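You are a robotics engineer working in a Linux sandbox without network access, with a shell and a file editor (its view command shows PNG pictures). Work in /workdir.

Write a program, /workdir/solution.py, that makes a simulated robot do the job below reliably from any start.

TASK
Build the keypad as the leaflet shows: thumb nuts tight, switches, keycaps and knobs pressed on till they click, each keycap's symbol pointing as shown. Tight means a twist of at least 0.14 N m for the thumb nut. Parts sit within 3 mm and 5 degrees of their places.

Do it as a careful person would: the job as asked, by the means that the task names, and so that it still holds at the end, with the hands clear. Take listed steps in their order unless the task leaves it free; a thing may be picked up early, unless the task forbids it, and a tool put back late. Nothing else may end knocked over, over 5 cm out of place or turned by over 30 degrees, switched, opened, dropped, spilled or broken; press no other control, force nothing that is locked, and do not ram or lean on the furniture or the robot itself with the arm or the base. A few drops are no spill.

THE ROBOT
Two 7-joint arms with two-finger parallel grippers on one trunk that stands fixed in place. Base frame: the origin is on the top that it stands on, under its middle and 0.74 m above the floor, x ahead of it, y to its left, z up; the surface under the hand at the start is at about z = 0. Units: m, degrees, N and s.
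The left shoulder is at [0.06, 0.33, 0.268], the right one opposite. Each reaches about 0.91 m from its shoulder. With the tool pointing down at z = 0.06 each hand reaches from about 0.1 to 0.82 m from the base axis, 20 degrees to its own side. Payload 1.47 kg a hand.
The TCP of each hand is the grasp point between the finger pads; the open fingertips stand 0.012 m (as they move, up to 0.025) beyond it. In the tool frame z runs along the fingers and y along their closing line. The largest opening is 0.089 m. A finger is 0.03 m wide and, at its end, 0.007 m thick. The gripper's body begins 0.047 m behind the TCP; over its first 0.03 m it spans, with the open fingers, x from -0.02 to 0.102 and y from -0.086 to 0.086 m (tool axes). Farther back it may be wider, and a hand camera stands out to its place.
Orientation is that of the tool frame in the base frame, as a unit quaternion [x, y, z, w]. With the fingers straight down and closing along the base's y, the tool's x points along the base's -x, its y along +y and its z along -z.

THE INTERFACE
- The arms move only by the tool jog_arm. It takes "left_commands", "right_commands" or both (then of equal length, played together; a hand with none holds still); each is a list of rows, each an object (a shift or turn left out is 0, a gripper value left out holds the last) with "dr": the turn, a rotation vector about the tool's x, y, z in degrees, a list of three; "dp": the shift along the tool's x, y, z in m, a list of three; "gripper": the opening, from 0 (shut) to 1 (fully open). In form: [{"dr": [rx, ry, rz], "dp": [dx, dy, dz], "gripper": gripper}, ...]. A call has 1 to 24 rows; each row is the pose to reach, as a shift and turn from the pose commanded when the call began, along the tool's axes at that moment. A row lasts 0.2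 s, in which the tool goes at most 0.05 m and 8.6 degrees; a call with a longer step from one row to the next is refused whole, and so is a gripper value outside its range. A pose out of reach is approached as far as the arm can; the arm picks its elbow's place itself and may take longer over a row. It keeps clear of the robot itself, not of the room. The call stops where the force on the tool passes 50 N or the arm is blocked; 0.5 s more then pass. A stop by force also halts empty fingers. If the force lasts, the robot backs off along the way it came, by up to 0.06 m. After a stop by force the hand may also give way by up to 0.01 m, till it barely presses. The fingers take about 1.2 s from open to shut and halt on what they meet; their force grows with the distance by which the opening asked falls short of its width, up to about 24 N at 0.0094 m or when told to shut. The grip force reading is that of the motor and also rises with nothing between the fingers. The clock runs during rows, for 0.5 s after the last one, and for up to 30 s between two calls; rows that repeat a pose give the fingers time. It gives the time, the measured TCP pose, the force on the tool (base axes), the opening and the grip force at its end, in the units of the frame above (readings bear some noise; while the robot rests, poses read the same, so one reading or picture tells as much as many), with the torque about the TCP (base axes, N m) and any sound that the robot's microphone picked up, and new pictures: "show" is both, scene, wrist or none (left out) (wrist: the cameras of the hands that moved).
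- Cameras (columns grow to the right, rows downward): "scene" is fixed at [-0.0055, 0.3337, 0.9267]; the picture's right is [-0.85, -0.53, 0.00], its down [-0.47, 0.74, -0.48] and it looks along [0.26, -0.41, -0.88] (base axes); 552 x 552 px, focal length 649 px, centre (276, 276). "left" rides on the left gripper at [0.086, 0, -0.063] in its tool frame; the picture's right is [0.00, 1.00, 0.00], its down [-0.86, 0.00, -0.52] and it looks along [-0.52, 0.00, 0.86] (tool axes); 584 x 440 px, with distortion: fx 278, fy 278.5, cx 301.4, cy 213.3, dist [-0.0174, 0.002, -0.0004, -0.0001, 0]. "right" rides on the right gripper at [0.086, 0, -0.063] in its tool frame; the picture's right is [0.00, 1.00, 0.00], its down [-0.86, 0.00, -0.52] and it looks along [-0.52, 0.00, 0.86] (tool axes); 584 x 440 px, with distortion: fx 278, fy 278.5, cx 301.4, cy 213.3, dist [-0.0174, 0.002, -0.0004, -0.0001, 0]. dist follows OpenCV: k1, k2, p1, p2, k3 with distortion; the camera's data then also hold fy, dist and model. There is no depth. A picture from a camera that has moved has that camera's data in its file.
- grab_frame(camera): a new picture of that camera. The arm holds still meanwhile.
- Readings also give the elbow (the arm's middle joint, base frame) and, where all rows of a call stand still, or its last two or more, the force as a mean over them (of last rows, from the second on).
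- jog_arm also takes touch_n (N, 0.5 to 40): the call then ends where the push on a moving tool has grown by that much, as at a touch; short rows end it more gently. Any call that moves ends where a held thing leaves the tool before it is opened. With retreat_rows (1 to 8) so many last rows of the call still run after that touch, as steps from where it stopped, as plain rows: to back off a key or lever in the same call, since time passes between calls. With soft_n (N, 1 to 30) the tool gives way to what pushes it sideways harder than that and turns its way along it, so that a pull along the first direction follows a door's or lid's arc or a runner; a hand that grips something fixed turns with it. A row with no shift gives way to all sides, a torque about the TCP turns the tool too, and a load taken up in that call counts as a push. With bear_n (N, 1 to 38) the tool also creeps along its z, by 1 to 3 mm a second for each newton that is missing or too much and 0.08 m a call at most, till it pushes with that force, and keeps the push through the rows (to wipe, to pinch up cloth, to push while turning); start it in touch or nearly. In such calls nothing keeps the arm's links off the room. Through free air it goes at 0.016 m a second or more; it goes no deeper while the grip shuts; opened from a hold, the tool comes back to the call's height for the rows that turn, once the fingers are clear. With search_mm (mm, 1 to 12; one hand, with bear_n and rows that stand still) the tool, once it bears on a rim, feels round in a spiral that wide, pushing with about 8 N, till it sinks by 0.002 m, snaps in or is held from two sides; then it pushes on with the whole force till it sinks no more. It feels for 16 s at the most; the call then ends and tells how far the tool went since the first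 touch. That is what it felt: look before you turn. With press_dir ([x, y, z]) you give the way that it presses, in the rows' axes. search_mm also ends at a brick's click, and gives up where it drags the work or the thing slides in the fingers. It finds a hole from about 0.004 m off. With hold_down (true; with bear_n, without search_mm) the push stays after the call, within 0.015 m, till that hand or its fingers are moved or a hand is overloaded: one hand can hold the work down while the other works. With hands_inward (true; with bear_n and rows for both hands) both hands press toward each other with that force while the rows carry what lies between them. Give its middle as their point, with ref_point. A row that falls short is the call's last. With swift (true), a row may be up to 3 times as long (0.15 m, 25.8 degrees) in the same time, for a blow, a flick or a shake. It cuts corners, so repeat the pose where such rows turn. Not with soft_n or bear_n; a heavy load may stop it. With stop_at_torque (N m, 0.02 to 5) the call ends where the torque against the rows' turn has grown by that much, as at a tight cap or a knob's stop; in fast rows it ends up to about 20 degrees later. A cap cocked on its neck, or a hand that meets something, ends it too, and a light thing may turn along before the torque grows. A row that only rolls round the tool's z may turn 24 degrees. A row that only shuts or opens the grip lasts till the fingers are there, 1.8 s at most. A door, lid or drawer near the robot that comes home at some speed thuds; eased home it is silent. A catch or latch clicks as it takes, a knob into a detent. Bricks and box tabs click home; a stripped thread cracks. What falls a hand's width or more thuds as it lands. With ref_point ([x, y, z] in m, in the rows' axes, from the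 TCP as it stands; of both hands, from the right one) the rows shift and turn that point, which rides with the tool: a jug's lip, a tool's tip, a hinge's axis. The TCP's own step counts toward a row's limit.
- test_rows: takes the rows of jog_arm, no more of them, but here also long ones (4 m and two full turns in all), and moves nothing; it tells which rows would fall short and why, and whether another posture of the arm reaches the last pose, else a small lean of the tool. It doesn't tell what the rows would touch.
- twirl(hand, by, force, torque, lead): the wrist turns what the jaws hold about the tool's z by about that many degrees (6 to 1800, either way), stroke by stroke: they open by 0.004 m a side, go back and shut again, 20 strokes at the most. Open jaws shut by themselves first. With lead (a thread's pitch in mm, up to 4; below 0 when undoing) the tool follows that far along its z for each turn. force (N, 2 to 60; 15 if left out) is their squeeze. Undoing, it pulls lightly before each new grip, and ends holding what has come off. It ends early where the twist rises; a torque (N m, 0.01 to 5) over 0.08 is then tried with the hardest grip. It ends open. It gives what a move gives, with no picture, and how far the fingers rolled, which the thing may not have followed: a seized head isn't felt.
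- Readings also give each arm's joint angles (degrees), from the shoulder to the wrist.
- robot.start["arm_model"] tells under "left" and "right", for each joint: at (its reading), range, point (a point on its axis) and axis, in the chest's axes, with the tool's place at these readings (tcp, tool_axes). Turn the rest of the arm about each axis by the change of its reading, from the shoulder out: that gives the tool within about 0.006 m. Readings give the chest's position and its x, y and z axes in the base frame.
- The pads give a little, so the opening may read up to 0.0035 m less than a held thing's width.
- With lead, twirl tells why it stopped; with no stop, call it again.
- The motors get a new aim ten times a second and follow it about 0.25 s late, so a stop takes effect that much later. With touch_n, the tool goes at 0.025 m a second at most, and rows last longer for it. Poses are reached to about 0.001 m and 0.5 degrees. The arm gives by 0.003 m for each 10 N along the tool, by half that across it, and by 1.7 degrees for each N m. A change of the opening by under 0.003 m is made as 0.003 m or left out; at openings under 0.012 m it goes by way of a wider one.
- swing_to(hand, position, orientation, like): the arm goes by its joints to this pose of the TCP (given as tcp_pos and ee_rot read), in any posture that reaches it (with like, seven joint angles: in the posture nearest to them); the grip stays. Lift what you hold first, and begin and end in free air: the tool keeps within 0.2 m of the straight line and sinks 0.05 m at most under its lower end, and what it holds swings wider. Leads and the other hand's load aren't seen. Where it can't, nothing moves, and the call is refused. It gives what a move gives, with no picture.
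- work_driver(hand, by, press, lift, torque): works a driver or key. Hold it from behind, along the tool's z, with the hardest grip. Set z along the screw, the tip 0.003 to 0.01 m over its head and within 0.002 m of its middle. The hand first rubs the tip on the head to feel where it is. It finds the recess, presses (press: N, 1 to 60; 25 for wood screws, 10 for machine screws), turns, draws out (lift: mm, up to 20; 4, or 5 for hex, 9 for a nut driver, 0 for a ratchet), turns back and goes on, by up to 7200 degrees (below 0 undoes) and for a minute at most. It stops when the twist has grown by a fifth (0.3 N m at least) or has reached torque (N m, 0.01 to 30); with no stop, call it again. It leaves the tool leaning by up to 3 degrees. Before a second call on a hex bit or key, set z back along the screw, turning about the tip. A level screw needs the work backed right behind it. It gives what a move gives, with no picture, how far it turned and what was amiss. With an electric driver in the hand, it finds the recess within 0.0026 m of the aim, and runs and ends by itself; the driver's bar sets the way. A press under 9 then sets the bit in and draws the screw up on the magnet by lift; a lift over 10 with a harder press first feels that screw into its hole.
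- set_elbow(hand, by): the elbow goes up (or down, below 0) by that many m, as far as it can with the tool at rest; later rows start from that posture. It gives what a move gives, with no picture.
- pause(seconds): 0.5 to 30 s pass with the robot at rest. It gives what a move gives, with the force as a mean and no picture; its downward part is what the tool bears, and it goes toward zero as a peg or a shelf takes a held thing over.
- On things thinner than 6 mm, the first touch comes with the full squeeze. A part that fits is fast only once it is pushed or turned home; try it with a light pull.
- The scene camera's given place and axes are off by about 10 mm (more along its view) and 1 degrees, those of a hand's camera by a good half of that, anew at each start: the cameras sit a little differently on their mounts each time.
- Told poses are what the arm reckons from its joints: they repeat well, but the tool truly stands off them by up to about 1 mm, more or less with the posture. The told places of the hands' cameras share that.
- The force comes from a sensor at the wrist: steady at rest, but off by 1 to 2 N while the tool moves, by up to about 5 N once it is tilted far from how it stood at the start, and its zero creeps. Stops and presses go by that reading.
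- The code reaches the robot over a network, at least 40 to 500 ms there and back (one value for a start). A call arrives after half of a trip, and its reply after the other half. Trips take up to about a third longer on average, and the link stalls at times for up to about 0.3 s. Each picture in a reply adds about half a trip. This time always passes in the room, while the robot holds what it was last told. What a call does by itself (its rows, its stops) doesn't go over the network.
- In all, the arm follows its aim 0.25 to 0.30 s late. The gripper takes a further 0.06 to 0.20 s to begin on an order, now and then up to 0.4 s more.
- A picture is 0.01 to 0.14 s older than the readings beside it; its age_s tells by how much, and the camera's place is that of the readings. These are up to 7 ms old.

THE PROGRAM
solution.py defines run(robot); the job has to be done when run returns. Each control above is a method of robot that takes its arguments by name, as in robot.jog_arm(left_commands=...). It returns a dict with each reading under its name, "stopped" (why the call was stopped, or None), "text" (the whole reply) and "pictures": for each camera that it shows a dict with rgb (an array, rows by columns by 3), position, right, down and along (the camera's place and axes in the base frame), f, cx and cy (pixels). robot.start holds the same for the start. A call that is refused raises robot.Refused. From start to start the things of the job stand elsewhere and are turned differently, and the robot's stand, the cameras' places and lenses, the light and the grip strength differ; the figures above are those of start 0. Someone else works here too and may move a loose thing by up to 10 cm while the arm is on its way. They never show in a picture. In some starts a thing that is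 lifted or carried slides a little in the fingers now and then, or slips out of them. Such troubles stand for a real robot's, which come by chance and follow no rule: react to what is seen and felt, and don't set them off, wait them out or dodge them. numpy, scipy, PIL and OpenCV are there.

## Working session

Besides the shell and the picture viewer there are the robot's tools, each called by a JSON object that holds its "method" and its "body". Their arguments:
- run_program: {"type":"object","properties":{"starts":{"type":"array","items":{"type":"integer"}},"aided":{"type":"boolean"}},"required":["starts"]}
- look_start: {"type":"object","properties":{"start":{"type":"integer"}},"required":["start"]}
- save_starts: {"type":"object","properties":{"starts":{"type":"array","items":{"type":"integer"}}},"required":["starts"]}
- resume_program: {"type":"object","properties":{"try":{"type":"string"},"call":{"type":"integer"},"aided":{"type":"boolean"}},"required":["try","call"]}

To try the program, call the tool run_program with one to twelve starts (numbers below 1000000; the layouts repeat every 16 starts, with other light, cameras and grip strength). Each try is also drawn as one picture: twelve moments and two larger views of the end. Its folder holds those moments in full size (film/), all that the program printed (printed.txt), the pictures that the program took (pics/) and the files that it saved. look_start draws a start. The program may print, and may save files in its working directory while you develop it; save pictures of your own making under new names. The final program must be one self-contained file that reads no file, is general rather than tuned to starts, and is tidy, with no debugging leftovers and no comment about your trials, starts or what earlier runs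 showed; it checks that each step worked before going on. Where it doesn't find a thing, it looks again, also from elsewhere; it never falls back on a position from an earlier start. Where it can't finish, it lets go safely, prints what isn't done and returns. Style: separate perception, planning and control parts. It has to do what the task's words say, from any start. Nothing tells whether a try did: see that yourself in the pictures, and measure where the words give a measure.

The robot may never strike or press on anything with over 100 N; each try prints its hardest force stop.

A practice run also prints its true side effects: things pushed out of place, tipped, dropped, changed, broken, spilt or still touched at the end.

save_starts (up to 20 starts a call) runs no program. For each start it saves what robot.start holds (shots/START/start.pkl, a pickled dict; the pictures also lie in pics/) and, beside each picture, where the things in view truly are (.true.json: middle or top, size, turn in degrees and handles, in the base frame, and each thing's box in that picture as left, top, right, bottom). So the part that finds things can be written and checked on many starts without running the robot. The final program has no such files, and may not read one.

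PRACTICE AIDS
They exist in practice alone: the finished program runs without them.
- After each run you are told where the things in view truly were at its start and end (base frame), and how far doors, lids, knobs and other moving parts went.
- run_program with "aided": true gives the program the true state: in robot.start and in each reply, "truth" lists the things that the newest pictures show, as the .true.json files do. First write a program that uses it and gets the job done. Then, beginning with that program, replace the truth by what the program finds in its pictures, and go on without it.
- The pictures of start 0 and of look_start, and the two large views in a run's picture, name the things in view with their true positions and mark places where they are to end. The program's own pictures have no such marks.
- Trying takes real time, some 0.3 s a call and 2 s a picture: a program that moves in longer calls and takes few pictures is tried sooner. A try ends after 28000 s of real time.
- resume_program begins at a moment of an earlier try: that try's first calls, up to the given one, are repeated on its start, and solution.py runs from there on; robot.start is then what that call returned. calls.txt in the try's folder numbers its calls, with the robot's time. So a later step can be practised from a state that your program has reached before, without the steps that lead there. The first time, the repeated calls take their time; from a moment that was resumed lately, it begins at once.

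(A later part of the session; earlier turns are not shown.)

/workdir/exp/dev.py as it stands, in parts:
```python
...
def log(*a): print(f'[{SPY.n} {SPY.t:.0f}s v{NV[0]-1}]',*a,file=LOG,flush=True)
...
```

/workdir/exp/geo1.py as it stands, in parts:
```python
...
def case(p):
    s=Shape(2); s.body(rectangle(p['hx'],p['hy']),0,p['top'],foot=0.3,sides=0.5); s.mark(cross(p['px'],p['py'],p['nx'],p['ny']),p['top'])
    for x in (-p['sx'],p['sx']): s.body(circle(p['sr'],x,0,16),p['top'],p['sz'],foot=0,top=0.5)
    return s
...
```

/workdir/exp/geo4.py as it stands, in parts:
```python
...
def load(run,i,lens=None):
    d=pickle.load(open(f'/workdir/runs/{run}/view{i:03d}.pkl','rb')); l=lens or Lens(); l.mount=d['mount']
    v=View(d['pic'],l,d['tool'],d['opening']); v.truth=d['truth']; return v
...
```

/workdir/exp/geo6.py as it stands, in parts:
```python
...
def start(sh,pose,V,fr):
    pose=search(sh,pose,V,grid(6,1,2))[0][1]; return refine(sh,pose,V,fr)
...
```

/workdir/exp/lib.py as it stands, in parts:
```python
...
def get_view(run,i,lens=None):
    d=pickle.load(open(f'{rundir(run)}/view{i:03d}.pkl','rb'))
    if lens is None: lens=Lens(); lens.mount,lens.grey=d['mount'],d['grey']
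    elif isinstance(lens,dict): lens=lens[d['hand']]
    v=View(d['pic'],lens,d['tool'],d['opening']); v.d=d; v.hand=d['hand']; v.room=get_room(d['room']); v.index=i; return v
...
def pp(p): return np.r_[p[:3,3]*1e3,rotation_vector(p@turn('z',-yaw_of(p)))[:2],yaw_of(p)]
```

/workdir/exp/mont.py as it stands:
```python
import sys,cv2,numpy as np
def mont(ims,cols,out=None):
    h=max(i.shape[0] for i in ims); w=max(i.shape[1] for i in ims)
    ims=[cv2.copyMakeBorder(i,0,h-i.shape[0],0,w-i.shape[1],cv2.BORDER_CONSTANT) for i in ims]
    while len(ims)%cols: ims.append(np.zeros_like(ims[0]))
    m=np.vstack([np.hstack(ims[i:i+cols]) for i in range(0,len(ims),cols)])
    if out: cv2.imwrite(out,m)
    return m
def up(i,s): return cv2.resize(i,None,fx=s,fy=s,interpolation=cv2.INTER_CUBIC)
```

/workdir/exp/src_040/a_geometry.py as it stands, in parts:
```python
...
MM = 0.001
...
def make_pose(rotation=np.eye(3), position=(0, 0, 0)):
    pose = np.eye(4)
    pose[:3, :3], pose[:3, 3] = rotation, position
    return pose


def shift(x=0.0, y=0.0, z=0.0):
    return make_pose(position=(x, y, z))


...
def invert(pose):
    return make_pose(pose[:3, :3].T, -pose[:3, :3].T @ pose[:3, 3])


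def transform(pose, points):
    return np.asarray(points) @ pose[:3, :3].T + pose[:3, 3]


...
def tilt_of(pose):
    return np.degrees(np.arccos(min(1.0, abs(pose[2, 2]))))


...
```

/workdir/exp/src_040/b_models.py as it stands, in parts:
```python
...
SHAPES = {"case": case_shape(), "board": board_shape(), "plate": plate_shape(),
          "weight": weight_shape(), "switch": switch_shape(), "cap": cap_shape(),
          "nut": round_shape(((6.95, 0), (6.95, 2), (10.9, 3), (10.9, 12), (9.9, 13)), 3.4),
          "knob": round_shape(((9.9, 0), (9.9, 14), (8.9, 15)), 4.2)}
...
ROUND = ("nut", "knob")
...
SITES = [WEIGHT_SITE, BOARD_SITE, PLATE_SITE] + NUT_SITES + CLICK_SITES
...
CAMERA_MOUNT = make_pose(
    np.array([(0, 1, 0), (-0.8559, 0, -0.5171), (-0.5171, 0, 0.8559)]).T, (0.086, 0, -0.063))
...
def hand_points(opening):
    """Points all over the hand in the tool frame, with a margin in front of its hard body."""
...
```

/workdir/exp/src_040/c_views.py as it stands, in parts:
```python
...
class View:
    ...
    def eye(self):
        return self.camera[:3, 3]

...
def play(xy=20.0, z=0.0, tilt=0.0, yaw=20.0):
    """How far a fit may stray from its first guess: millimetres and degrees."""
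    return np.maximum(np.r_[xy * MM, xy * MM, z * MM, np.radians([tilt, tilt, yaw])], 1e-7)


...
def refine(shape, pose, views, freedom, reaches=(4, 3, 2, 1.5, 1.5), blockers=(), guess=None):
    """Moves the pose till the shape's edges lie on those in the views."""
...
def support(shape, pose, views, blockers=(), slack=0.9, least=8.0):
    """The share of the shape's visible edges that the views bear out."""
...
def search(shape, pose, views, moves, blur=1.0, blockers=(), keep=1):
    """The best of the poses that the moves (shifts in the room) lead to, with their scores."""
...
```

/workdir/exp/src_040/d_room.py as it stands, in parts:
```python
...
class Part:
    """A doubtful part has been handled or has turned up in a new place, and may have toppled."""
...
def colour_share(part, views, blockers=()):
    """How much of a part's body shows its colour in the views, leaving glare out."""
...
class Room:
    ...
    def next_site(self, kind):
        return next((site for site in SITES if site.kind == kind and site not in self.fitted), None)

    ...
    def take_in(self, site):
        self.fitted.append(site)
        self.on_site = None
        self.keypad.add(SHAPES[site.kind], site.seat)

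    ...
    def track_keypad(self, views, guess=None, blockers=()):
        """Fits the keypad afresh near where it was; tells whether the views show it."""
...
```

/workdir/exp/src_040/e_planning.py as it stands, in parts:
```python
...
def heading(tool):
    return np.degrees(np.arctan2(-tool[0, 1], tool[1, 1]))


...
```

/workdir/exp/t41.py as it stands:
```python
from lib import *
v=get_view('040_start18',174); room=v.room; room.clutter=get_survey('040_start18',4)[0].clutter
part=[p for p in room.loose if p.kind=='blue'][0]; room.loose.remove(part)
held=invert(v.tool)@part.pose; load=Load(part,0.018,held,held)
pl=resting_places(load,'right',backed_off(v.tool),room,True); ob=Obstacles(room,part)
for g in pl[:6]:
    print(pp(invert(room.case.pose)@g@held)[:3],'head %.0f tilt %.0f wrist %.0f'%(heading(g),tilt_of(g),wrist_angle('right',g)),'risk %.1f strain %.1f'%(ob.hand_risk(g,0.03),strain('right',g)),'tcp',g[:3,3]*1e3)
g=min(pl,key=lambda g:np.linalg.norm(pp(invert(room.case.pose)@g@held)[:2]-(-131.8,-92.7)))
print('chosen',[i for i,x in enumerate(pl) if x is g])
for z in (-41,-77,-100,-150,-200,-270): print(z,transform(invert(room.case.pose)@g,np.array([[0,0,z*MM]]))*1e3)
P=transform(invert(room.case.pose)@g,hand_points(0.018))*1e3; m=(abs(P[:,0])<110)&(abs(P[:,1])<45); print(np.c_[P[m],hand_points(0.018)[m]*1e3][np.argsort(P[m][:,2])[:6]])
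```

```bash
cd /workdir && sed -n 325,365p runs/040_start18/log.txt | cut -c1-260; grep -n -E "^ *(79[0-9]|80[0-9])\b" runs/040_start18/calls.txt | cut -c1-300; cd exp && python3 t41.py
```

```text
[703 1178s v149]   inspect white [-0.32 -0.17  0.46 -0.   -0.   -0.54] sup 0.60 col 0.83 true d[ 0.12 -0.6   0.28] yaw -88.0 tilt 0
[703 1178s v149] STEP 18 click_on ('blue', -24, -18) call 703
[706 1183s v149] CHOOSE blue [199.08 145.32   0.01 -62.94] left fit cost 0.7 head 117 wrist 170 tilt 0 open 32 spin 0 span 0.155
[710 1188s v150]   closer blue True sup 0.72 d [ 0.03 -0.34 -0.02  0.   -0.    0.85] z -0.0 col 0.81  sym [0.93 0.72]
[712 1192s v150]    jog_a l {'touch_n': 5} z 48.1 F [0.1, 1.4, 0.3] w 31.7  []
[713 1192s v151]   closer blue True sup 0.76 d [-0.16  0.1  -0.01  0.   -0.    0.04] z -0.0 col 0.79  sym [0.87 0.71]
[714 1194s v151]    jog_a l {'touch_n': 4} z 28.2 F [-0.3, 1.5, 0.3] w 31.7  []
[716 1196s v152]   inhand blue rest sup 0.69 d(tool) [-0.05  0.15  0.  ] [ 0.  0. -0.] 
[719 1198s v152]    jog_a l {} z 80.7 F [0.0, 1.4, 0.5] w 0.0 part [-64.3  -31.55  53.03  -0.49   0.14   6.32] ['heard: thud', 'stopped in row 4 (left hand): the held thing left the tool']
[719 1198s v152] SETBACK the blue keycap slipped out of the fingers
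[772 1248s v168]   track True sup 0.73 d [-0.33 -0.08  0.08 -0.03] z -0.4
[772 1248s v168]   inspect blue none
[781 1274s v171]   ROUND blue True views [169, 170, 171] sup 0.66 col 0.95 from [191.43  84.69   5.21] to [192.15  86.49   5.72] tilt 180 
[781 1274s v171] SURVEY 4 cpu 22 views 16 mem 404 case [282.95 -30.66  -0.36 -87.84] missing {} odd [('blue', array([192.14,  86.53,  10.92, 168.86,  61.08,  19.89]))]
[784 1283s v171]    swing r {} z 220.2 F [-1.5, 0.8, -0.9] w 88.7  []
[785 1283s v171] CHOOSE blue [192.14  86.53  10.92  19.89] right flip cost 0.0 head 20 wrist 306 tilt 10 open 32 spin 0 span 0.330
[789 1287s v172]   closer blue True sup 0.60 d [ 0.02  0.35  0.   -0.    0.   -0.08] z 10.9 col 0.90  sym [0.42 0.41]
[791 1292s v172]    jog_a r {'touch_n': 5} z 48.6 F [-1.6, 0.9, -0.7] w 31.1  []
[792 1292s v173]   closer blue True sup 0.67 d [ 0.29  0.02  0.   -0.    0.   -0.09] z 10.9 col 0.81  sym [-0.03 -0.12]
[793 1294s v173]    jog_a r {'touch_n': 4} z 28.4 F [-1.5, 0.7, -0.7] w 31.1  []
[795 1295s v174]   inhand blue rest sup 0.62 d(tool) [-0.34 -0.03  0.06] [ 0.  0. -0.] 
[804 1308s v174]    jog_a r {} z 50.0 F [-2.6, 0.5, 3.5] w 18.0 part [-131.78  -92.7    34.02  -76.14 -123.4    58.42] ['stopped in row 4 (right hand): the force on the tool passed its limit at 50 N (the readings are from after the stop)']
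[805 1308s v174]   NOT ARRIVED right [ 3.55  2.   -1.7  -0.09 -0.88 -0.42] J [40.9, 29.7, 5.7, 124.7, 64.1, 69.4, -153.0] rows 1
[805 1308s v174] SETBACK the arm was stopped on a short move
[809 1314s v174]    swing r {} z 220.0 F [-1.5, 0.7, -0.7] w 18.0 part [ 16.55 -51.38 201.25 111.62 139.71  51.36] []
[813 1320s v174]    jog_a r {'touch_n': 2} z 27.5 F [-1.7, 0.3, 0.4] w 18.0 part [-12.82 -79.02  10.47  95.7  152.14  57.83] ['stopped in row 8 (right hand): touch']
[815 1322s v174] SET DOWN blue [203.5  -20.83  10.11 155.64 -89.9  -30.01] 
[866 1369s v190]   track True sup 0.70 d [ 1.62  3.04 -0.18 -1.35] z -0.5
[866 1369s v190]   inspect blue none
[869 1398s v190]    swing l {} z 219.6 F [0.1, 1.1, 0.1] w 88.4  []
[878 1406s v193]   ROUND blue True views [191, 192, 193] sup 0.68 col 0.95 from [203.16 -19.96   5.25] to [203.22 -20.03   5.43] tilt 180 
[878 1406s v193] SURVEY 5 cpu 30 views 16 mem 404 case [286.05 -32.17  -0.54 -89.19] missing {} odd [('blue', array([203.2 , -20.02,  10.63,  88.53, 156.49,  60.5 ]))]
[879 1406s v193] CHOOSE blue [203.2  -20.02  10.63  60.5 ] left flip cost 0.0 head 61 wrist 130 tilt 10 open 32 spin 0 span 0.339
[883 1412s v194]   closer blue True sup 0.64 d [-0.06  0.09  0.01  0.   -0.    0.87] z 10.6 col 0.92  sym [0.5  0.46]
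[885 1416s v194]    jog_a l {'touch_n': 5} z 48.5 F [-0.1, 1.3, -0.3] w 31.7  []
[886 1416s v195]   closer blue True sup 0.71 d [ 0.09  0.28  0.01  0.   -0.    0.38] z 10.6 col 0.77  sym [-0.01 -0.1 ]
[887 1419s v195]    jog_a l {'touch_n': 4} z 28.7 F [0.0, 1.2, -0.5] w 31.7  []
[889 1421s v196]   inhand blue rest sup 0.73 d(tool) [-0.31  0.15  0.06] [ 0.  0. -0.] 
[894 1428s v196]    jog_a l {'touch_n': 2} z 26.6 F [1.1, 3.0, 5.5] w 18.0 part [-99.24 -99.81  10.54 -99.77 103.11 133.87] ['stopped in row 8 (left hand): touch']
[899 1434s v196]    swing l {} z 220.8 F [-0.3, 1.6, 0.0] w 30.1  []
[908 1443s v199]   ROUND blue True views [197, 198, 199] sup 0.80 col 0.95 from [181.33  62.11   5.2 ] to [181.27  62.53   7.96] tilt 100 
790:790 1288.5 s jog_arm
791:791 1291.5 s jog_arm
792:792 1291.5 s grab_frame
793:793 1293.9 s jog_arm
794:794 1295.3 s jog_arm
795:795 1295.3 s grab_frame
796:796 1297.2 s jog_arm
797:797 1297.8 s test_rows
798:798 1301.0 s jog_arm
799:799 1301.8 s jog_arm
800:800 1303.2 s jog_arm
801:801 1304.0 s jog_arm
802:802 1305.4 s jog_arm
803:803 1306.2 s jog_arm
804:804 1307.7 s jog_arm
805:805 1308.5 s jog_arm
806:806 1310.3 s jog_arm
807:807 1310.6 s test_rows
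808:808 1313.2 s jog_arm
809:809 1314.3 s swing_to
[-153.34  -80.88   10.54] head -30 tilt 64 wrist 258 risk 0.0 strain 0.2 tcp [207.91 112.49  26.13]
[-96.31 -94.38  10.54] head 0 tilt 64 wrist 289 risk 0.0 strain 0.5 tcp [198.53  61.72  26.13]
[-154.98  -92.33   10.54] head -15 tilt 64 wrist 272 risk 0.0 strain 0.5 tcp [197.83 116.94  26.13]
[-120.62 -103.48   10.54] head 180 tilt 64 wrist 104 risk 0.0 strain 0.0 tcp [161.47  86.28  26.13]
[-185.14    3.59   10.54] head -45 tilt 64 wrist 251 risk 0.0 strain 0.3 tcp [288.91 144.7   26.13]
[ -61.95 -105.53   10.54] head 165 tilt 64 wrist 91 risk 0.0 strain 0.0 tcp [162.17  31.06  26.13]
chosen [3]
-41 [[-122.82 -153.81   44.46]]
-77 [[-124.04 -186.15   60.24]]
-100 [[-124.82 -206.8    70.32]]
-150 [[-126.52 -251.71   92.24]]
-200 [[-128.21 -296.62  114.16]]
-270 [[-130.58 -359.49  144.85]]
[]
```

```bash
cd /workdir && ls shots | head -30; grep -ln arm_model exp/*.py; python3 - <<'E'
import pickle,glob
f=sorted(glob.glob('shots/*/start.pkl'))[0]
d=pickle.load(open(f,'rb')); print(f); print(d['arm_model']['right'])
E
ls runs/040_start18/film runs/040_start18/pics | head -30
```

```text
0
1
10
11
12
13
14
15
2
3
4
5
6
7
8
9
exp/m2.py
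shots/0/start.pkl
{'at': [-74.99, -16.03, 20.35, 123.48, 5.81, 71.67, 122.8], 'range': [[-175.0, 175.0], [-116.0, 118.0], [-175.0, 175.0], [-3.0, 181.0], [-175.0, 175.0], [-95.0, 178.0], [-175.0, 175.0]], 'point': [[0.06, -0.33, 0.0], [0.06, -0.33, 0.0], [0.039, -0.2518, 0.2816], [0.0689, -0.2928, 0.2952], [0.2648, -0.5822, 0.2608], [0.2648, -0.5822, 0.2608], [0.306, -0.6462, 0.1638]], 'axis': [[0.0, 0.0, 1.0], [0.9659, 0.2589, 0.0], [-0.0715, 0.2668, 0.9611], [0.8191, 0.5656, -0.096], [0.5142, -0.798, -0.3142], [0.8406, 0.5417, 0.0], [0.0002, -0.0002, -1.0]], 'slides': [False, False, False, False, False, False, False], 'tcp': [0.306, -0.6462, 0.014], 'tool_axes': [[-1.0, 0.0, -0.0002], [0.0, 1.0, -0.0002], [0.0002, -0.0002, -1.0]]}
runs/040_start18/film:
00_0s.png
01_30s.png
02_93s.png
03_123s.png
04_180s.png
05_225s.png
06_415s.png
07_659s.png
08_899s.png
09_1110s.png
10_1469s.png
11_1619s.png

runs/040_start18/pics:
000_left.json
000_left.png
000_right.json
000_right.png
000_scene.json
000_scene.png
006_left.json
006_left.png
009_left.json
009_left.png
012_left.json
012_left.png
016_left.json
016_left.png
019_left.json
```

```bash
cd /workdir/exp && cat > t42.py <<'E'
from lib import *
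import pickle
M=pickle.load(open('/workdir/shots/2/start.pkl','rb'))['arm_model']['right']
def fk(M,J):
    T=np.eye(4); pts=[]
    for at,p,a,j in zip(M['at'],M['point'],M['axis'],J):
        pts.append(transform(T,p)+(0,0,0.268))
        R=make_pose(Rotation.from_rotvec(np.array(a)*np.radians(j-at)).as_matrix())
        T=T@shift(*p)@R@shift(*-np.array(p))
    return shift(z=0.268)@T@make_pose(np.array(M['tool_axes']).T,M['tcp']),np.array(pts)
tool,pts=fk(M,[40.9,29.7,5.7,124.7,64.1,69.4,-153.0])
print(tool,heading(tool),tilt_of(tool)); print(pts*1e3)
v=get_view('040_start18',174); room=v.room; C=invert(room.case.pose)
print('case',pp(room.case.pose))
print(transform(C,pts)*1e3)
for z in (0,-41,-77,-100,-150,-200,-270): print(z,transform(C@tool,np.array([[0,0,z*MM]]))*1e3)
P=transform(C@tool,hand_points(0.018))*1e3; m=(abs(P[:,0])<118)&(abs(P[:,1])<50); print(np.c_[P[m],hand_points(0.018)[m]*1e3][np.argsort(P[m][:,2])[:10]])
print('camera',transform(C@tool,CAMERA_MOUNT[:3,3])*1e3)
print('left', get_view('040_start18',171).tool[:3,3], [ (p.kind,pp(C@p.pose)[:3]) for p in room.loose])
E
python3 t42.py
```

```text
[[-0.4   0.5  -0.77  0.2 ]
 [ 0.22  0.87  0.45  0.09]
 [ 0.89  0.01 -0.45  0.05]
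 [ 0.    0.    0.    1.  ]] -29.938461772378524 63.099366111370436
[[  60.   -330.    268.  ]
 [  60.   -330.    268.  ]
 [ 169.74 -234.95  522.57]
 [ 200.67 -201.28  496.67]
 [ 343.04  -35.07  222.  ]
 [ 343.04  -35.07  222.  ]
 [ 312.26   23.37  118.02]]
case [282.95 -30.66  -0.36   0.     0.   -87.84]
[[ 290.72 -234.08  268.36]
 [ 290.72 -234.08  268.36]
 [ 199.87 -120.84  522.93]
 [ 167.39  -88.66  497.03]
 [   6.67   59.88  222.36]
 [   6.67   59.88  222.36]
 [ -52.88   31.33  118.38]]
0 [[-124.26  -81.61   50.62]]
-41 [[-104.71  -50.71   69.17]]
-77 [[-87.55 -23.57  85.46]]
-100 [[-76.58  -6.24  95.86]]
-150 [[-52.75  31.45 118.49]]
-200 [[-28.91  69.13 141.11]]
-270 [[  4.45 121.89 172.78]]
[[ -89.38  -48.57   49.46  -22.    -12.    -41.  ]
 [ -95.31  -44.85   49.51  -22.     -5.    -41.  ]
 [-103.78  -39.54   49.59  -22.      5.    -41.  ]
 [-109.71  -35.82   49.64  -22.     12.    -41.  ]
 [-115.64  -32.1    49.69  -22.     19.    -41.  ]
 [ -96.95  -47.56   55.76  -15.     -5.    -41.  ]
 [-105.42  -42.25   55.83  -15.      5.    -41.  ]
 [-111.35  -38.53   55.88  -15.     12.    -41.  ]
 [-117.28  -34.81   55.93  -15.     19.    -41.  ]
 [ -66.72   10.01   58.41  -42.      0.   -100.  ]]
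camera [-114.42  -67.39  155.81]
left [0.19 0.01 0.06] [('knob', array([ 49.58, -79.35,   0.37])), ('knob', array([142.04,  60.17,   0.38])), ('purple', array([220.8 ,  23.35,   0.35])), ('blue', array([-120.27,  -85.92,   11.28]))]
```

View /workdir/runs/040_start18/film/10_1469s.png

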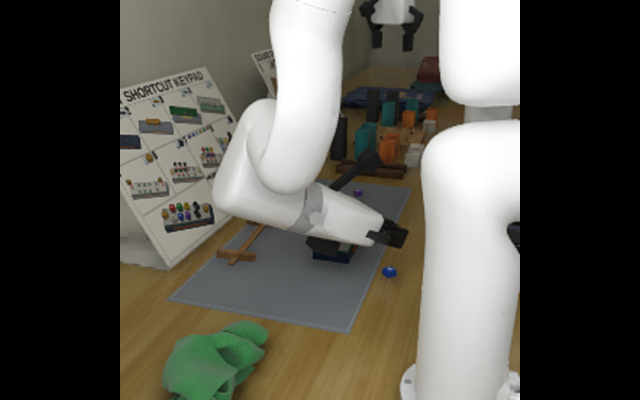

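```bash
cd /workdir && python3 -c "
from PIL import Image
import glob
for f in sorted(glob.glob('runs/040_start18/film/*.png'))[:3]: print(f,Image.open(f).size)
print(Image.open('runs/040_start18/film.png').size)"
```

```text
runs/040_start18/film/00_0s.png (640, 400)
runs/040_start18/film/01_30s.png (640, 400)
runs/040_start18/film/02_93s.png (640, 400)
(1280, 1000)
```

```bash
cd /workdir/exp && cat ../src/c_views.py && cat > t43.py <<'E'
from lib import *
import re,os
def raw(room,site,views):
    shape, seat = SHAPES[site.kind], room.case.pose @ site.seat
    others = [blocker for other in room.fitted if other != site for blocker in Part(other.kind, room.case.pose @ other.seat).blockers]
    rises = np.outer(np.arange(-1, site.rim - site.z + 1, 0.5), (0, 0, MM))
    pose = refine(shape, search(shape, seat, views, rises, 1.0, others)[0][1], views, play(0.5, 2, 0, 3 * (site.kind not in ROUND)), (2, 1.5, 1.5), others)
    return support(shape,pose,views,others), colour_share(Part(site.kind,pose),views,others), (pose[2,3]-seat[2,3])*1e3
R=[]
for run in sorted(glob.glob('/workdir/runs/039_*')+glob.glob('/workdir/runs/040_*')):
    name=os.path.basename(run)
    for l in open(run+'/log.txt'):
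        m=re.match(r'\[\d+ \d+s v(\d+)\]\s+inspect switch',l)
        if not m: continue
        v=get_view(name,int(m.group(1))); room=v.room
        if v.tool[2,3]>0.15: continue
        site=room.next_site('switch'); k=SITES.index(site)
        if not room.track_keypad([v],blockers=Part(site.kind, room.case.pose @ site.seat).blockers): continue
        R.append((name,v.index,1,*raw(room,site,[v])))
        room.take_in(site)
        for s in SITES[k+1:11]:
            if abs(s.x-site.x)<30: R.append((name,v.index,0,*raw(room,s,[v])))
pickle.dump(R,open('t43.pkl','wb'))
A=np.array([r[2:] for r in R])
for f in (1,0):
    B=A[A[:,0]==f][:,1:]; print(f,len(B)); print(np.percentile(B,[0,2,10,50,90,98,100],axis=0).T)
B=A[A[:,0]==0][:,1:]; print(B[np.argsort(-B[:,0])[:12]]); B=A[A[:,0]==1][:,1:]; print(B[np.argsort(B[:,1])[:8]],B[np.argsort(B[:,0])[:8]])
E
python3 t43.py
```

```text
# ==========================================================================
# Perception: pictures, and fitting models to their edges
# ==========================================================================

def sample(image, pixels, interpolation=cv2.INTER_LINEAR):
    """The image's values at pixels of any array shape."""
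    flat = pixels.reshape(-1, 2).astype(np.float32)
    padded = np.resize(flat, (-(-len(flat) // 1024) * 1024, 2)) if len(flat) else np.zeros((1024, 2))
    values = cv2.remap(image, padded.reshape(-1, 1024, 2).astype(np.float32), None, interpolation)
    return values.reshape(len(padded), -1)[:len(flat)].reshape(pixels.shape[:-1] + image.shape[2:])


def gradients(image, blur):
    smooth = cv2.GaussianBlur(image, (0, 0), blur)
    return cv2.Scharr(smooth, -1, 1, 0, scale=1 / 32), cv2.Scharr(smooth, -1, 0, 1, scale=1 / 32)


def direction_field(gx, gy, floor):
    """Edge directions as doubled-angle vectors whose length saturates at 1."""
    xx, yy, xy = (np.mean(a * b, axis=2) for a, b in ((gx, gx), (gy, gy), (gx, gy)))
    return np.dstack([xx - yy, 2 * xy]) / (xx + yy + floor ** 2)[..., None]


class Lens:
    """What is known of one hand's camera."""

    def __init__(self):
        self.mount = CAMERA_MOUNT.copy()
        self.grey = np.array([0.0, 0.0, np.log(100)])


class View:
    """One picture of a hand's camera, with the pose of the tool that took it."""

    EDGE_FLOOR = 2.5

    def __init__(self, picture, lens, tool, opening):
        self.picture, self.lens, self.tool, self.opening = picture, lens, tool, opening
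        self.rgb = np.ascontiguousarray(picture["rgb"], np.uint8)
        self.size = np.array(self.rgb.shape[1::-1])
        self.focal = np.array([picture["f"], picture.get("fy", picture["f"])])
        self.centre = np.array([picture["cx"], picture["cy"]])
        self.distortion = np.array(picture.get("dist", np.zeros(5)), float)
        self.gx, self.gy = gradients(self.lifted, 0.6)
        self.blockers = [(solid, tool) for solid in finger_solids(opening)]
        self.fields, self.tints = {}, None

    @property
    def lifted(self):
        """The picture with its dark tones brightened."""
        return cv2.LUT(self.rgb, np.float32(255 * np.linspace(0, 1, 256) ** 0.8))

    @property
    def camera(self):
        return self.tool @ self.lens.mount

    @property
    def eye(self):
        return self.camera[:3, 3]

    def to_pixels(self, local):
        """Pixels of points that are given in the camera's frame."""
        x, y = (local[..., i] / np.maximum(local[..., 2], 1e-4) for i in (0, 1))
        k1, k2, p1, p2, k3 = self.distortion[:5]
        r2 = np.minimum(x * x + y * y, 4.0)
        radial = 1 + r2 * (k1 + r2 * (k2 + r2 * k3))
        inside = r2 < 4.0
        bent = np.stack([x * radial + inside * (2 * p1 * x * y + p2 * (r2 + 2 * x * x)),
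                         y * radial + inside * (p1 * (r2 + 2 * y * y) + 2 * p2 * x * y)], -1)
        return bent * self.focal + self.centre

    def project(self, points):
        return self.to_pixels(transform(invert(self.camera), points))

    def rays(self, pixels):
        matrix = np.array([(self.focal[0], 0, self.centre[0]), (0, self.focal[1], self.centre[1]),
                           (0, 0, 1)])
        flat = cv2.undistortPoints(np.reshape(pixels, (-1, 1, 2)).astype(float), matrix,
                                   self.distortion)[:, 0]
        return unit(np.column_stack([flat, np.ones(len(flat))]) @ self.camera[:3, :3].T)

    def hide_behind(self, shape, pose):
        self.blockers += [(solid, pose) for solid in shape.solids]

    def sees(self, points, blockers=(), margin=0.8 * MM):
        """Which points lie in the picture and aren't hidden."""
        pixels = self.project(points)
        seen = np.all((pixels > 4) & (pixels < self.size - 5), axis=1)
        for solid, pose in itertools.chain(self.blockers, blockers):
            back = invert(pose)
            seen[seen] = ~solid.hides(transform(back, points[seen]), transform(back, self.eye),
                                      margin)
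        return seen

    def clear_pixels(self, blockers=()):
        """A mask of the pixels that neither the hand nor the blockers cover."""
        mask = np.zeros(self.rgb.shape[:2], np.float32)
        mask[3:-30, 3:-3] = 1
        for solid, pose in itertools.chain(self.blockers, blockers):
            local = transform(invert(self.camera) @ pose, solid.corners)
            if local[:, 2].min() > 5 * MM:
                cv2.fillConvexPoly(mask, cv2.convexHull(self.to_pixels(local).astype(np.int32)), 0)
        return cv2.erode(mask, np.ones((3, 3)))

    def edge_field(self, blur):
        if blur not in self.fields:
            field = direction_field(self.gx, self.gy, self.EDGE_FLOOR)
            self.fields[blur] = cv2.GaussianBlur(field, (0, 0), blur)
        return self.fields[blur]


class Outline:
    """The edges of a shape at a pose, as one view should show them."""

    def __init__(self, view, shape, pose, blockers=()):
        edges = shape.facing(transform(invert(pose), view.eye))
        edges = edges[view.sees(transform(pose, edges[:, :3]), blockers)]
        self.view, self.local = view, edges[:, :3]
        self.points = transform(pose, self.local)
        self.pixels = view.project(self.points)
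        step = view.project(self.points + 1e-4 * edges[:, 3:6] @ pose[:3, :3].T) - self.pixels
        self.tangents = unit(step)
        self.normals = self.tangents[:, ::-1] * (1, -1)
        length = np.linalg.norm(step, axis=1) * edges[:, 12] / 1e-4
        self.weights = edges[:, 13] * np.minimum(length / 2, 1)
        self.ridge = edges[:, 15] > 0

    def measure(self, reach):
        """The way from each sample to the picture's nearest edge, and that edge's clarity."""
        steps = np.arange(-reach - 1.5, reach + 1.6, 0.5)
        line = self.pixels[:, None] + steps[None, :, None] * self.normals[:, None]
        pixels = np.stack([line + side * self.tangents[:, None] for side in (-0.7, 0.7)])
        gx, gy = (sample(g, pixels, cv2.INTER_CUBIC).mean(0) for g in (self.view.gx, self.view.gy))
        across = gx * self.normals[:, None, :1] + gy * self.normals[:, None, 1:]
        along = gx * self.tangents[:, None, :1] + gy * self.tangents[:, None, 1:]
        light = across.mean(2)
        strength = np.where(self.ridge[:, None], np.maximum(light[:, :-4] - light[:, 4:], 0),
                            np.sqrt(np.mean(across ** 2, 2))[:, 2:-2])
        steps = steps[2:-2]
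        inner = strength[:, 1:-1]
        peaks = (inner >= strength[:, :-2]) & (inner > strength[:, 2:])
        merit = peaks * inner * np.exp(-0.5 * (steps[1:-1] / (0.6 * reach)) ** 2)
        rows, best = np.arange(len(merit)), merit.argmax(1) + 1
        before, peak, after = (strength[rows, best + i] for i in (-1, 0, 1))
        bend = np.minimum(before - 2 * peak + after, -1e-6)
        offsets = steps[best] + 0.25 * np.clip((before - after) / bend, -1, 1)
        askew = np.mean(along[rows, best + 2] ** 2, 1)
        clarity = (merit.max(1) > 0) * peak ** 2 / (peak ** 2 + 2 * askew + View.EDGE_FLOOR ** 2)
        return offsets, clarity

    def pull(self, reach):
        """Each sample's way to its edge, and its weight in a robust fit."""
        offsets, clarity = self.measure(reach)
        return offsets, self.weights * clarity / (1 + (offsets / (0.3 * reach)) ** 2)

    def slopes(self, pivot):
        """How each sample moves along its normal as the shape shifts or turns about pivot."""
        local = transform(invert(self.view.camera), self.points)
        flat = self.normals * self.view.focal
        slope = np.column_stack([flat, -np.sum(flat * local[:, :2], 1) / local[:, 2]])
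        slope = slope / local[:, 2:] @ self.view.camera[:3, :3].T
        return np.hstack([slope, np.cross(self.points - pivot, slope)])


def play(xy=20.0, z=0.0, tilt=0.0, yaw=20.0):
    """How far a fit may stray from its first guess: millimetres and degrees."""
    return np.maximum(np.r_[xy * MM, xy * MM, z * MM, np.radians([tilt, tilt, yaw])], 1e-7)


def nudge(pose, vector):
    """A pose shifted, and turned about its own origin, along the axes of the room."""
    return make_pose(small_pose(vector)[:3, :3] @ pose[:3, :3], pose[:3, 3] + vector[:3])


def refine(shape, pose, views, freedom, reaches=(4, 3, 2, 1.5, 1.5), blockers=(), guess=None):
    """Moves the pose till the shape's edges lie on those in the views."""
    guess = pose if guess is None else guess
    prior = 0.3 / freedom ** 2
    for reach in reaches:
        strayed = np.r_[pose[:3, 3] - guess[:3, 3],
                        np.radians(rotation_vector(pose @ invert(guess)))]
        normal, pull = np.diag(prior), -prior * strayed
        for view in views:
            outline = Outline(view, shape, pose, blockers)
            offsets, weights = outline.pull(reach)
            slopes = outline.slopes(pose[:3, 3])
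            normal = normal + slopes.T @ (slopes * weights[:, None])
            pull = pull + slopes.T @ (weights * offsets)
        pose = nudge(pose, np.linalg.solve(normal, pull))
    return pose


def support(shape, pose, views, blockers=(), slack=0.9, least=8.0):
    """The share of the shape's visible edges that the views bear out."""
    found = total = 0.0
    for view in views:
        outline = Outline(view, shape, pose, blockers)
        offsets, clarity = outline.measure(slack + 0.6)
        found += np.sum(outline.weights * clarity * (np.abs(offsets) < slack))
        total += np.sum(outline.weights)
    return found / max(total, least)


def search(shape, pose, views, moves, blur=1.0, blockers=(), keep=1):
    """The best of the poses that the moves (shifts in the room) lead to, with their scores."""
    scores, total = np.zeros(len(moves)), 1e-6
    for view in views:
        outline = Outline(view, shape, pose, blockers)
        used = np.flatnonzero(~outline.ridge)
        used = used[::max(1, len(used) // 120)]
        nx, ny = outline.normals[used].T
        wanted = np.stack([nx * nx - ny * ny, 2 * nx * ny], 1) * outline.weights[used, None]
        pixels = view.project(outline.points[used] + moves[:, None])
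        scores += np.sum(sample(view.edge_field(blur), pixels) * wanted, axis=(1, 2))
        total += outline.weights[used].sum()
    return [(scores[i] / total, shift(*moves[i]) @ pose) for i in np.argsort(-scores)[:keep]]


def grid(reach, step, z_reach=0.0):
    """Shifts on a grid, for search(); in millimetres."""
    flat = np.arange(-(reach // step), reach // step + 1) * step
    rising = np.arange(-(z_reach // step), z_reach // step + 1) * step
    return np.array(list(itertools.product(flat, flat, rising))) * MM


def calibrate_on_fingers(views):
    """Finds how a camera sits on its hand from where its pictures show the open fingers."""
    lens = views[0].lens
    lens.mount = CAMERA_MOUNT
    picture = dict(views[0].picture, rgb=np.mean([view.rgb for view in views], 0).round())
    mean = View(picture, lens, np.eye(4), FULL_OPENING)
    mean.blockers = []
    shape, moves = finger_outline(), grid(20, 2, 20)
    outline = Outline(mean, shape, np.eye(4))
    pixels = mean.project(outline.points[::2] + moves[:, None])
    gx, gy = (sample(g.mean(2), pixels) for g in gradients(mean.lifted, 2.5))
    outward = -gx * outline.normals[::2, 0] - gy * outline.normals[::2, 1]
    pose = shift(*moves[np.argmax(np.tanh(outward / 6).sum(1))])
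    pose = refine(shape, pose, [mean], play(20, 20, 1, 1), (6, 5, 4, 3, 2, 1.5, 1.5, 1.5))
    quality = support(shape, pose, [mean])
    lens.mount = invert(pose) @ CAMERA_MOUNT
    return quality


def calibrate_on_parts(views, fits):
    """Turns a camera's mount about the TCP till its views agree on the fits (shape, pose)."""
    lens, poses = views[0].lens, [pose for _, pose in fits]
    freedom = np.concatenate([play(0, 0, 0.3, 0.3)] + [play(5, 5, 1, 2)] * len(fits))
    for reach in (6, 5, 4, 3, 2, 1.5, 1.5):
        normal, pull = np.diag(0.3 / freedom ** 2), np.zeros(len(freedom))
        for view, i in itertools.product(views, range(len(fits))):
            outline = Outline(view, fits[i][0], poses[i])
            offsets, weights = outline.pull(reach)
            slopes = np.zeros((len(offsets), len(freedom)))
            slopes[:, 3:6] = -outline.slopes(view.tool[:3, 3])[:, 3:] @ view.tool[:3, :3]
            slopes[:, 6 * i + 6:6 * i + 12] = outline.slopes(poses[i][:3, 3])
            normal += slopes.T @ (slopes * weights[:, None])
            pull += slopes.T @ (weights * offsets)
        steps = np.linalg.solve(normal, pull).reshape(-1, 6)
        lens.mount = small_pose(steps[0]) @ lens.mount
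        poses = [nudge(pose, step) for pose, step in zip(poses, steps[1:])]
1 99
[[ 0.5   0.55  0.56  0.65  0.73  0.74  0.78]
 [ 0.22  0.28  0.28  0.78  0.83  0.86  0.86]
 [-0.62 -0.32 -0.05  0.31  0.72  0.88  0.98]]
0 180
[[ 0.07  0.15  0.19  0.27  0.43  0.48  0.49]
 [ 0.    0.    0.    0.    0.03  0.28  0.7 ]
 [-2.09 -1.33 -0.5   5.1   6.4   6.59  7.07]]
[[ 0.49  0.    0.83]
 [ 0.49  0.   -0.67]
 [ 0.49  0.   -0.66]
 [ 0.49  0.   -0.51]
 [ 0.47  0.03  0.06]
 [ 0.46  0.   -0.67]
 [ 0.46  0.   -0.3 ]
 [ 0.45  0.    5.8 ]
 [ 0.45  0.    0.62]
 [ 0.45  0.   -0.8 ]
 [ 0.45  0.   -0.73]
 [ 0.45  0.   -0.26]]
[[ 0.56  0.22  0.05]
 [ 0.63  0.22  0.14]
 [ 0.65  0.28 -0.08]
 [ 0.67  0.28  0.67]
 [ 0.67  0.28  0.41]
 [ 0.56  0.28  0.14]
 [ 0.67  0.28  0.51]
 [ 0.68  0.28 -0.01]] [[ 0.5   0.78  0.55]
 [ 0.52  0.78  0.05]
 [ 0.55  0.81  0.11]
 [ 0.55  0.81  0.09]
 [ 0.56  0.5  -0.06]
 [ 0.56  0.78  0.57]
 [ 0.56  0.83 -0.  ]
 [ 0.56  0.78  0.03]]
```

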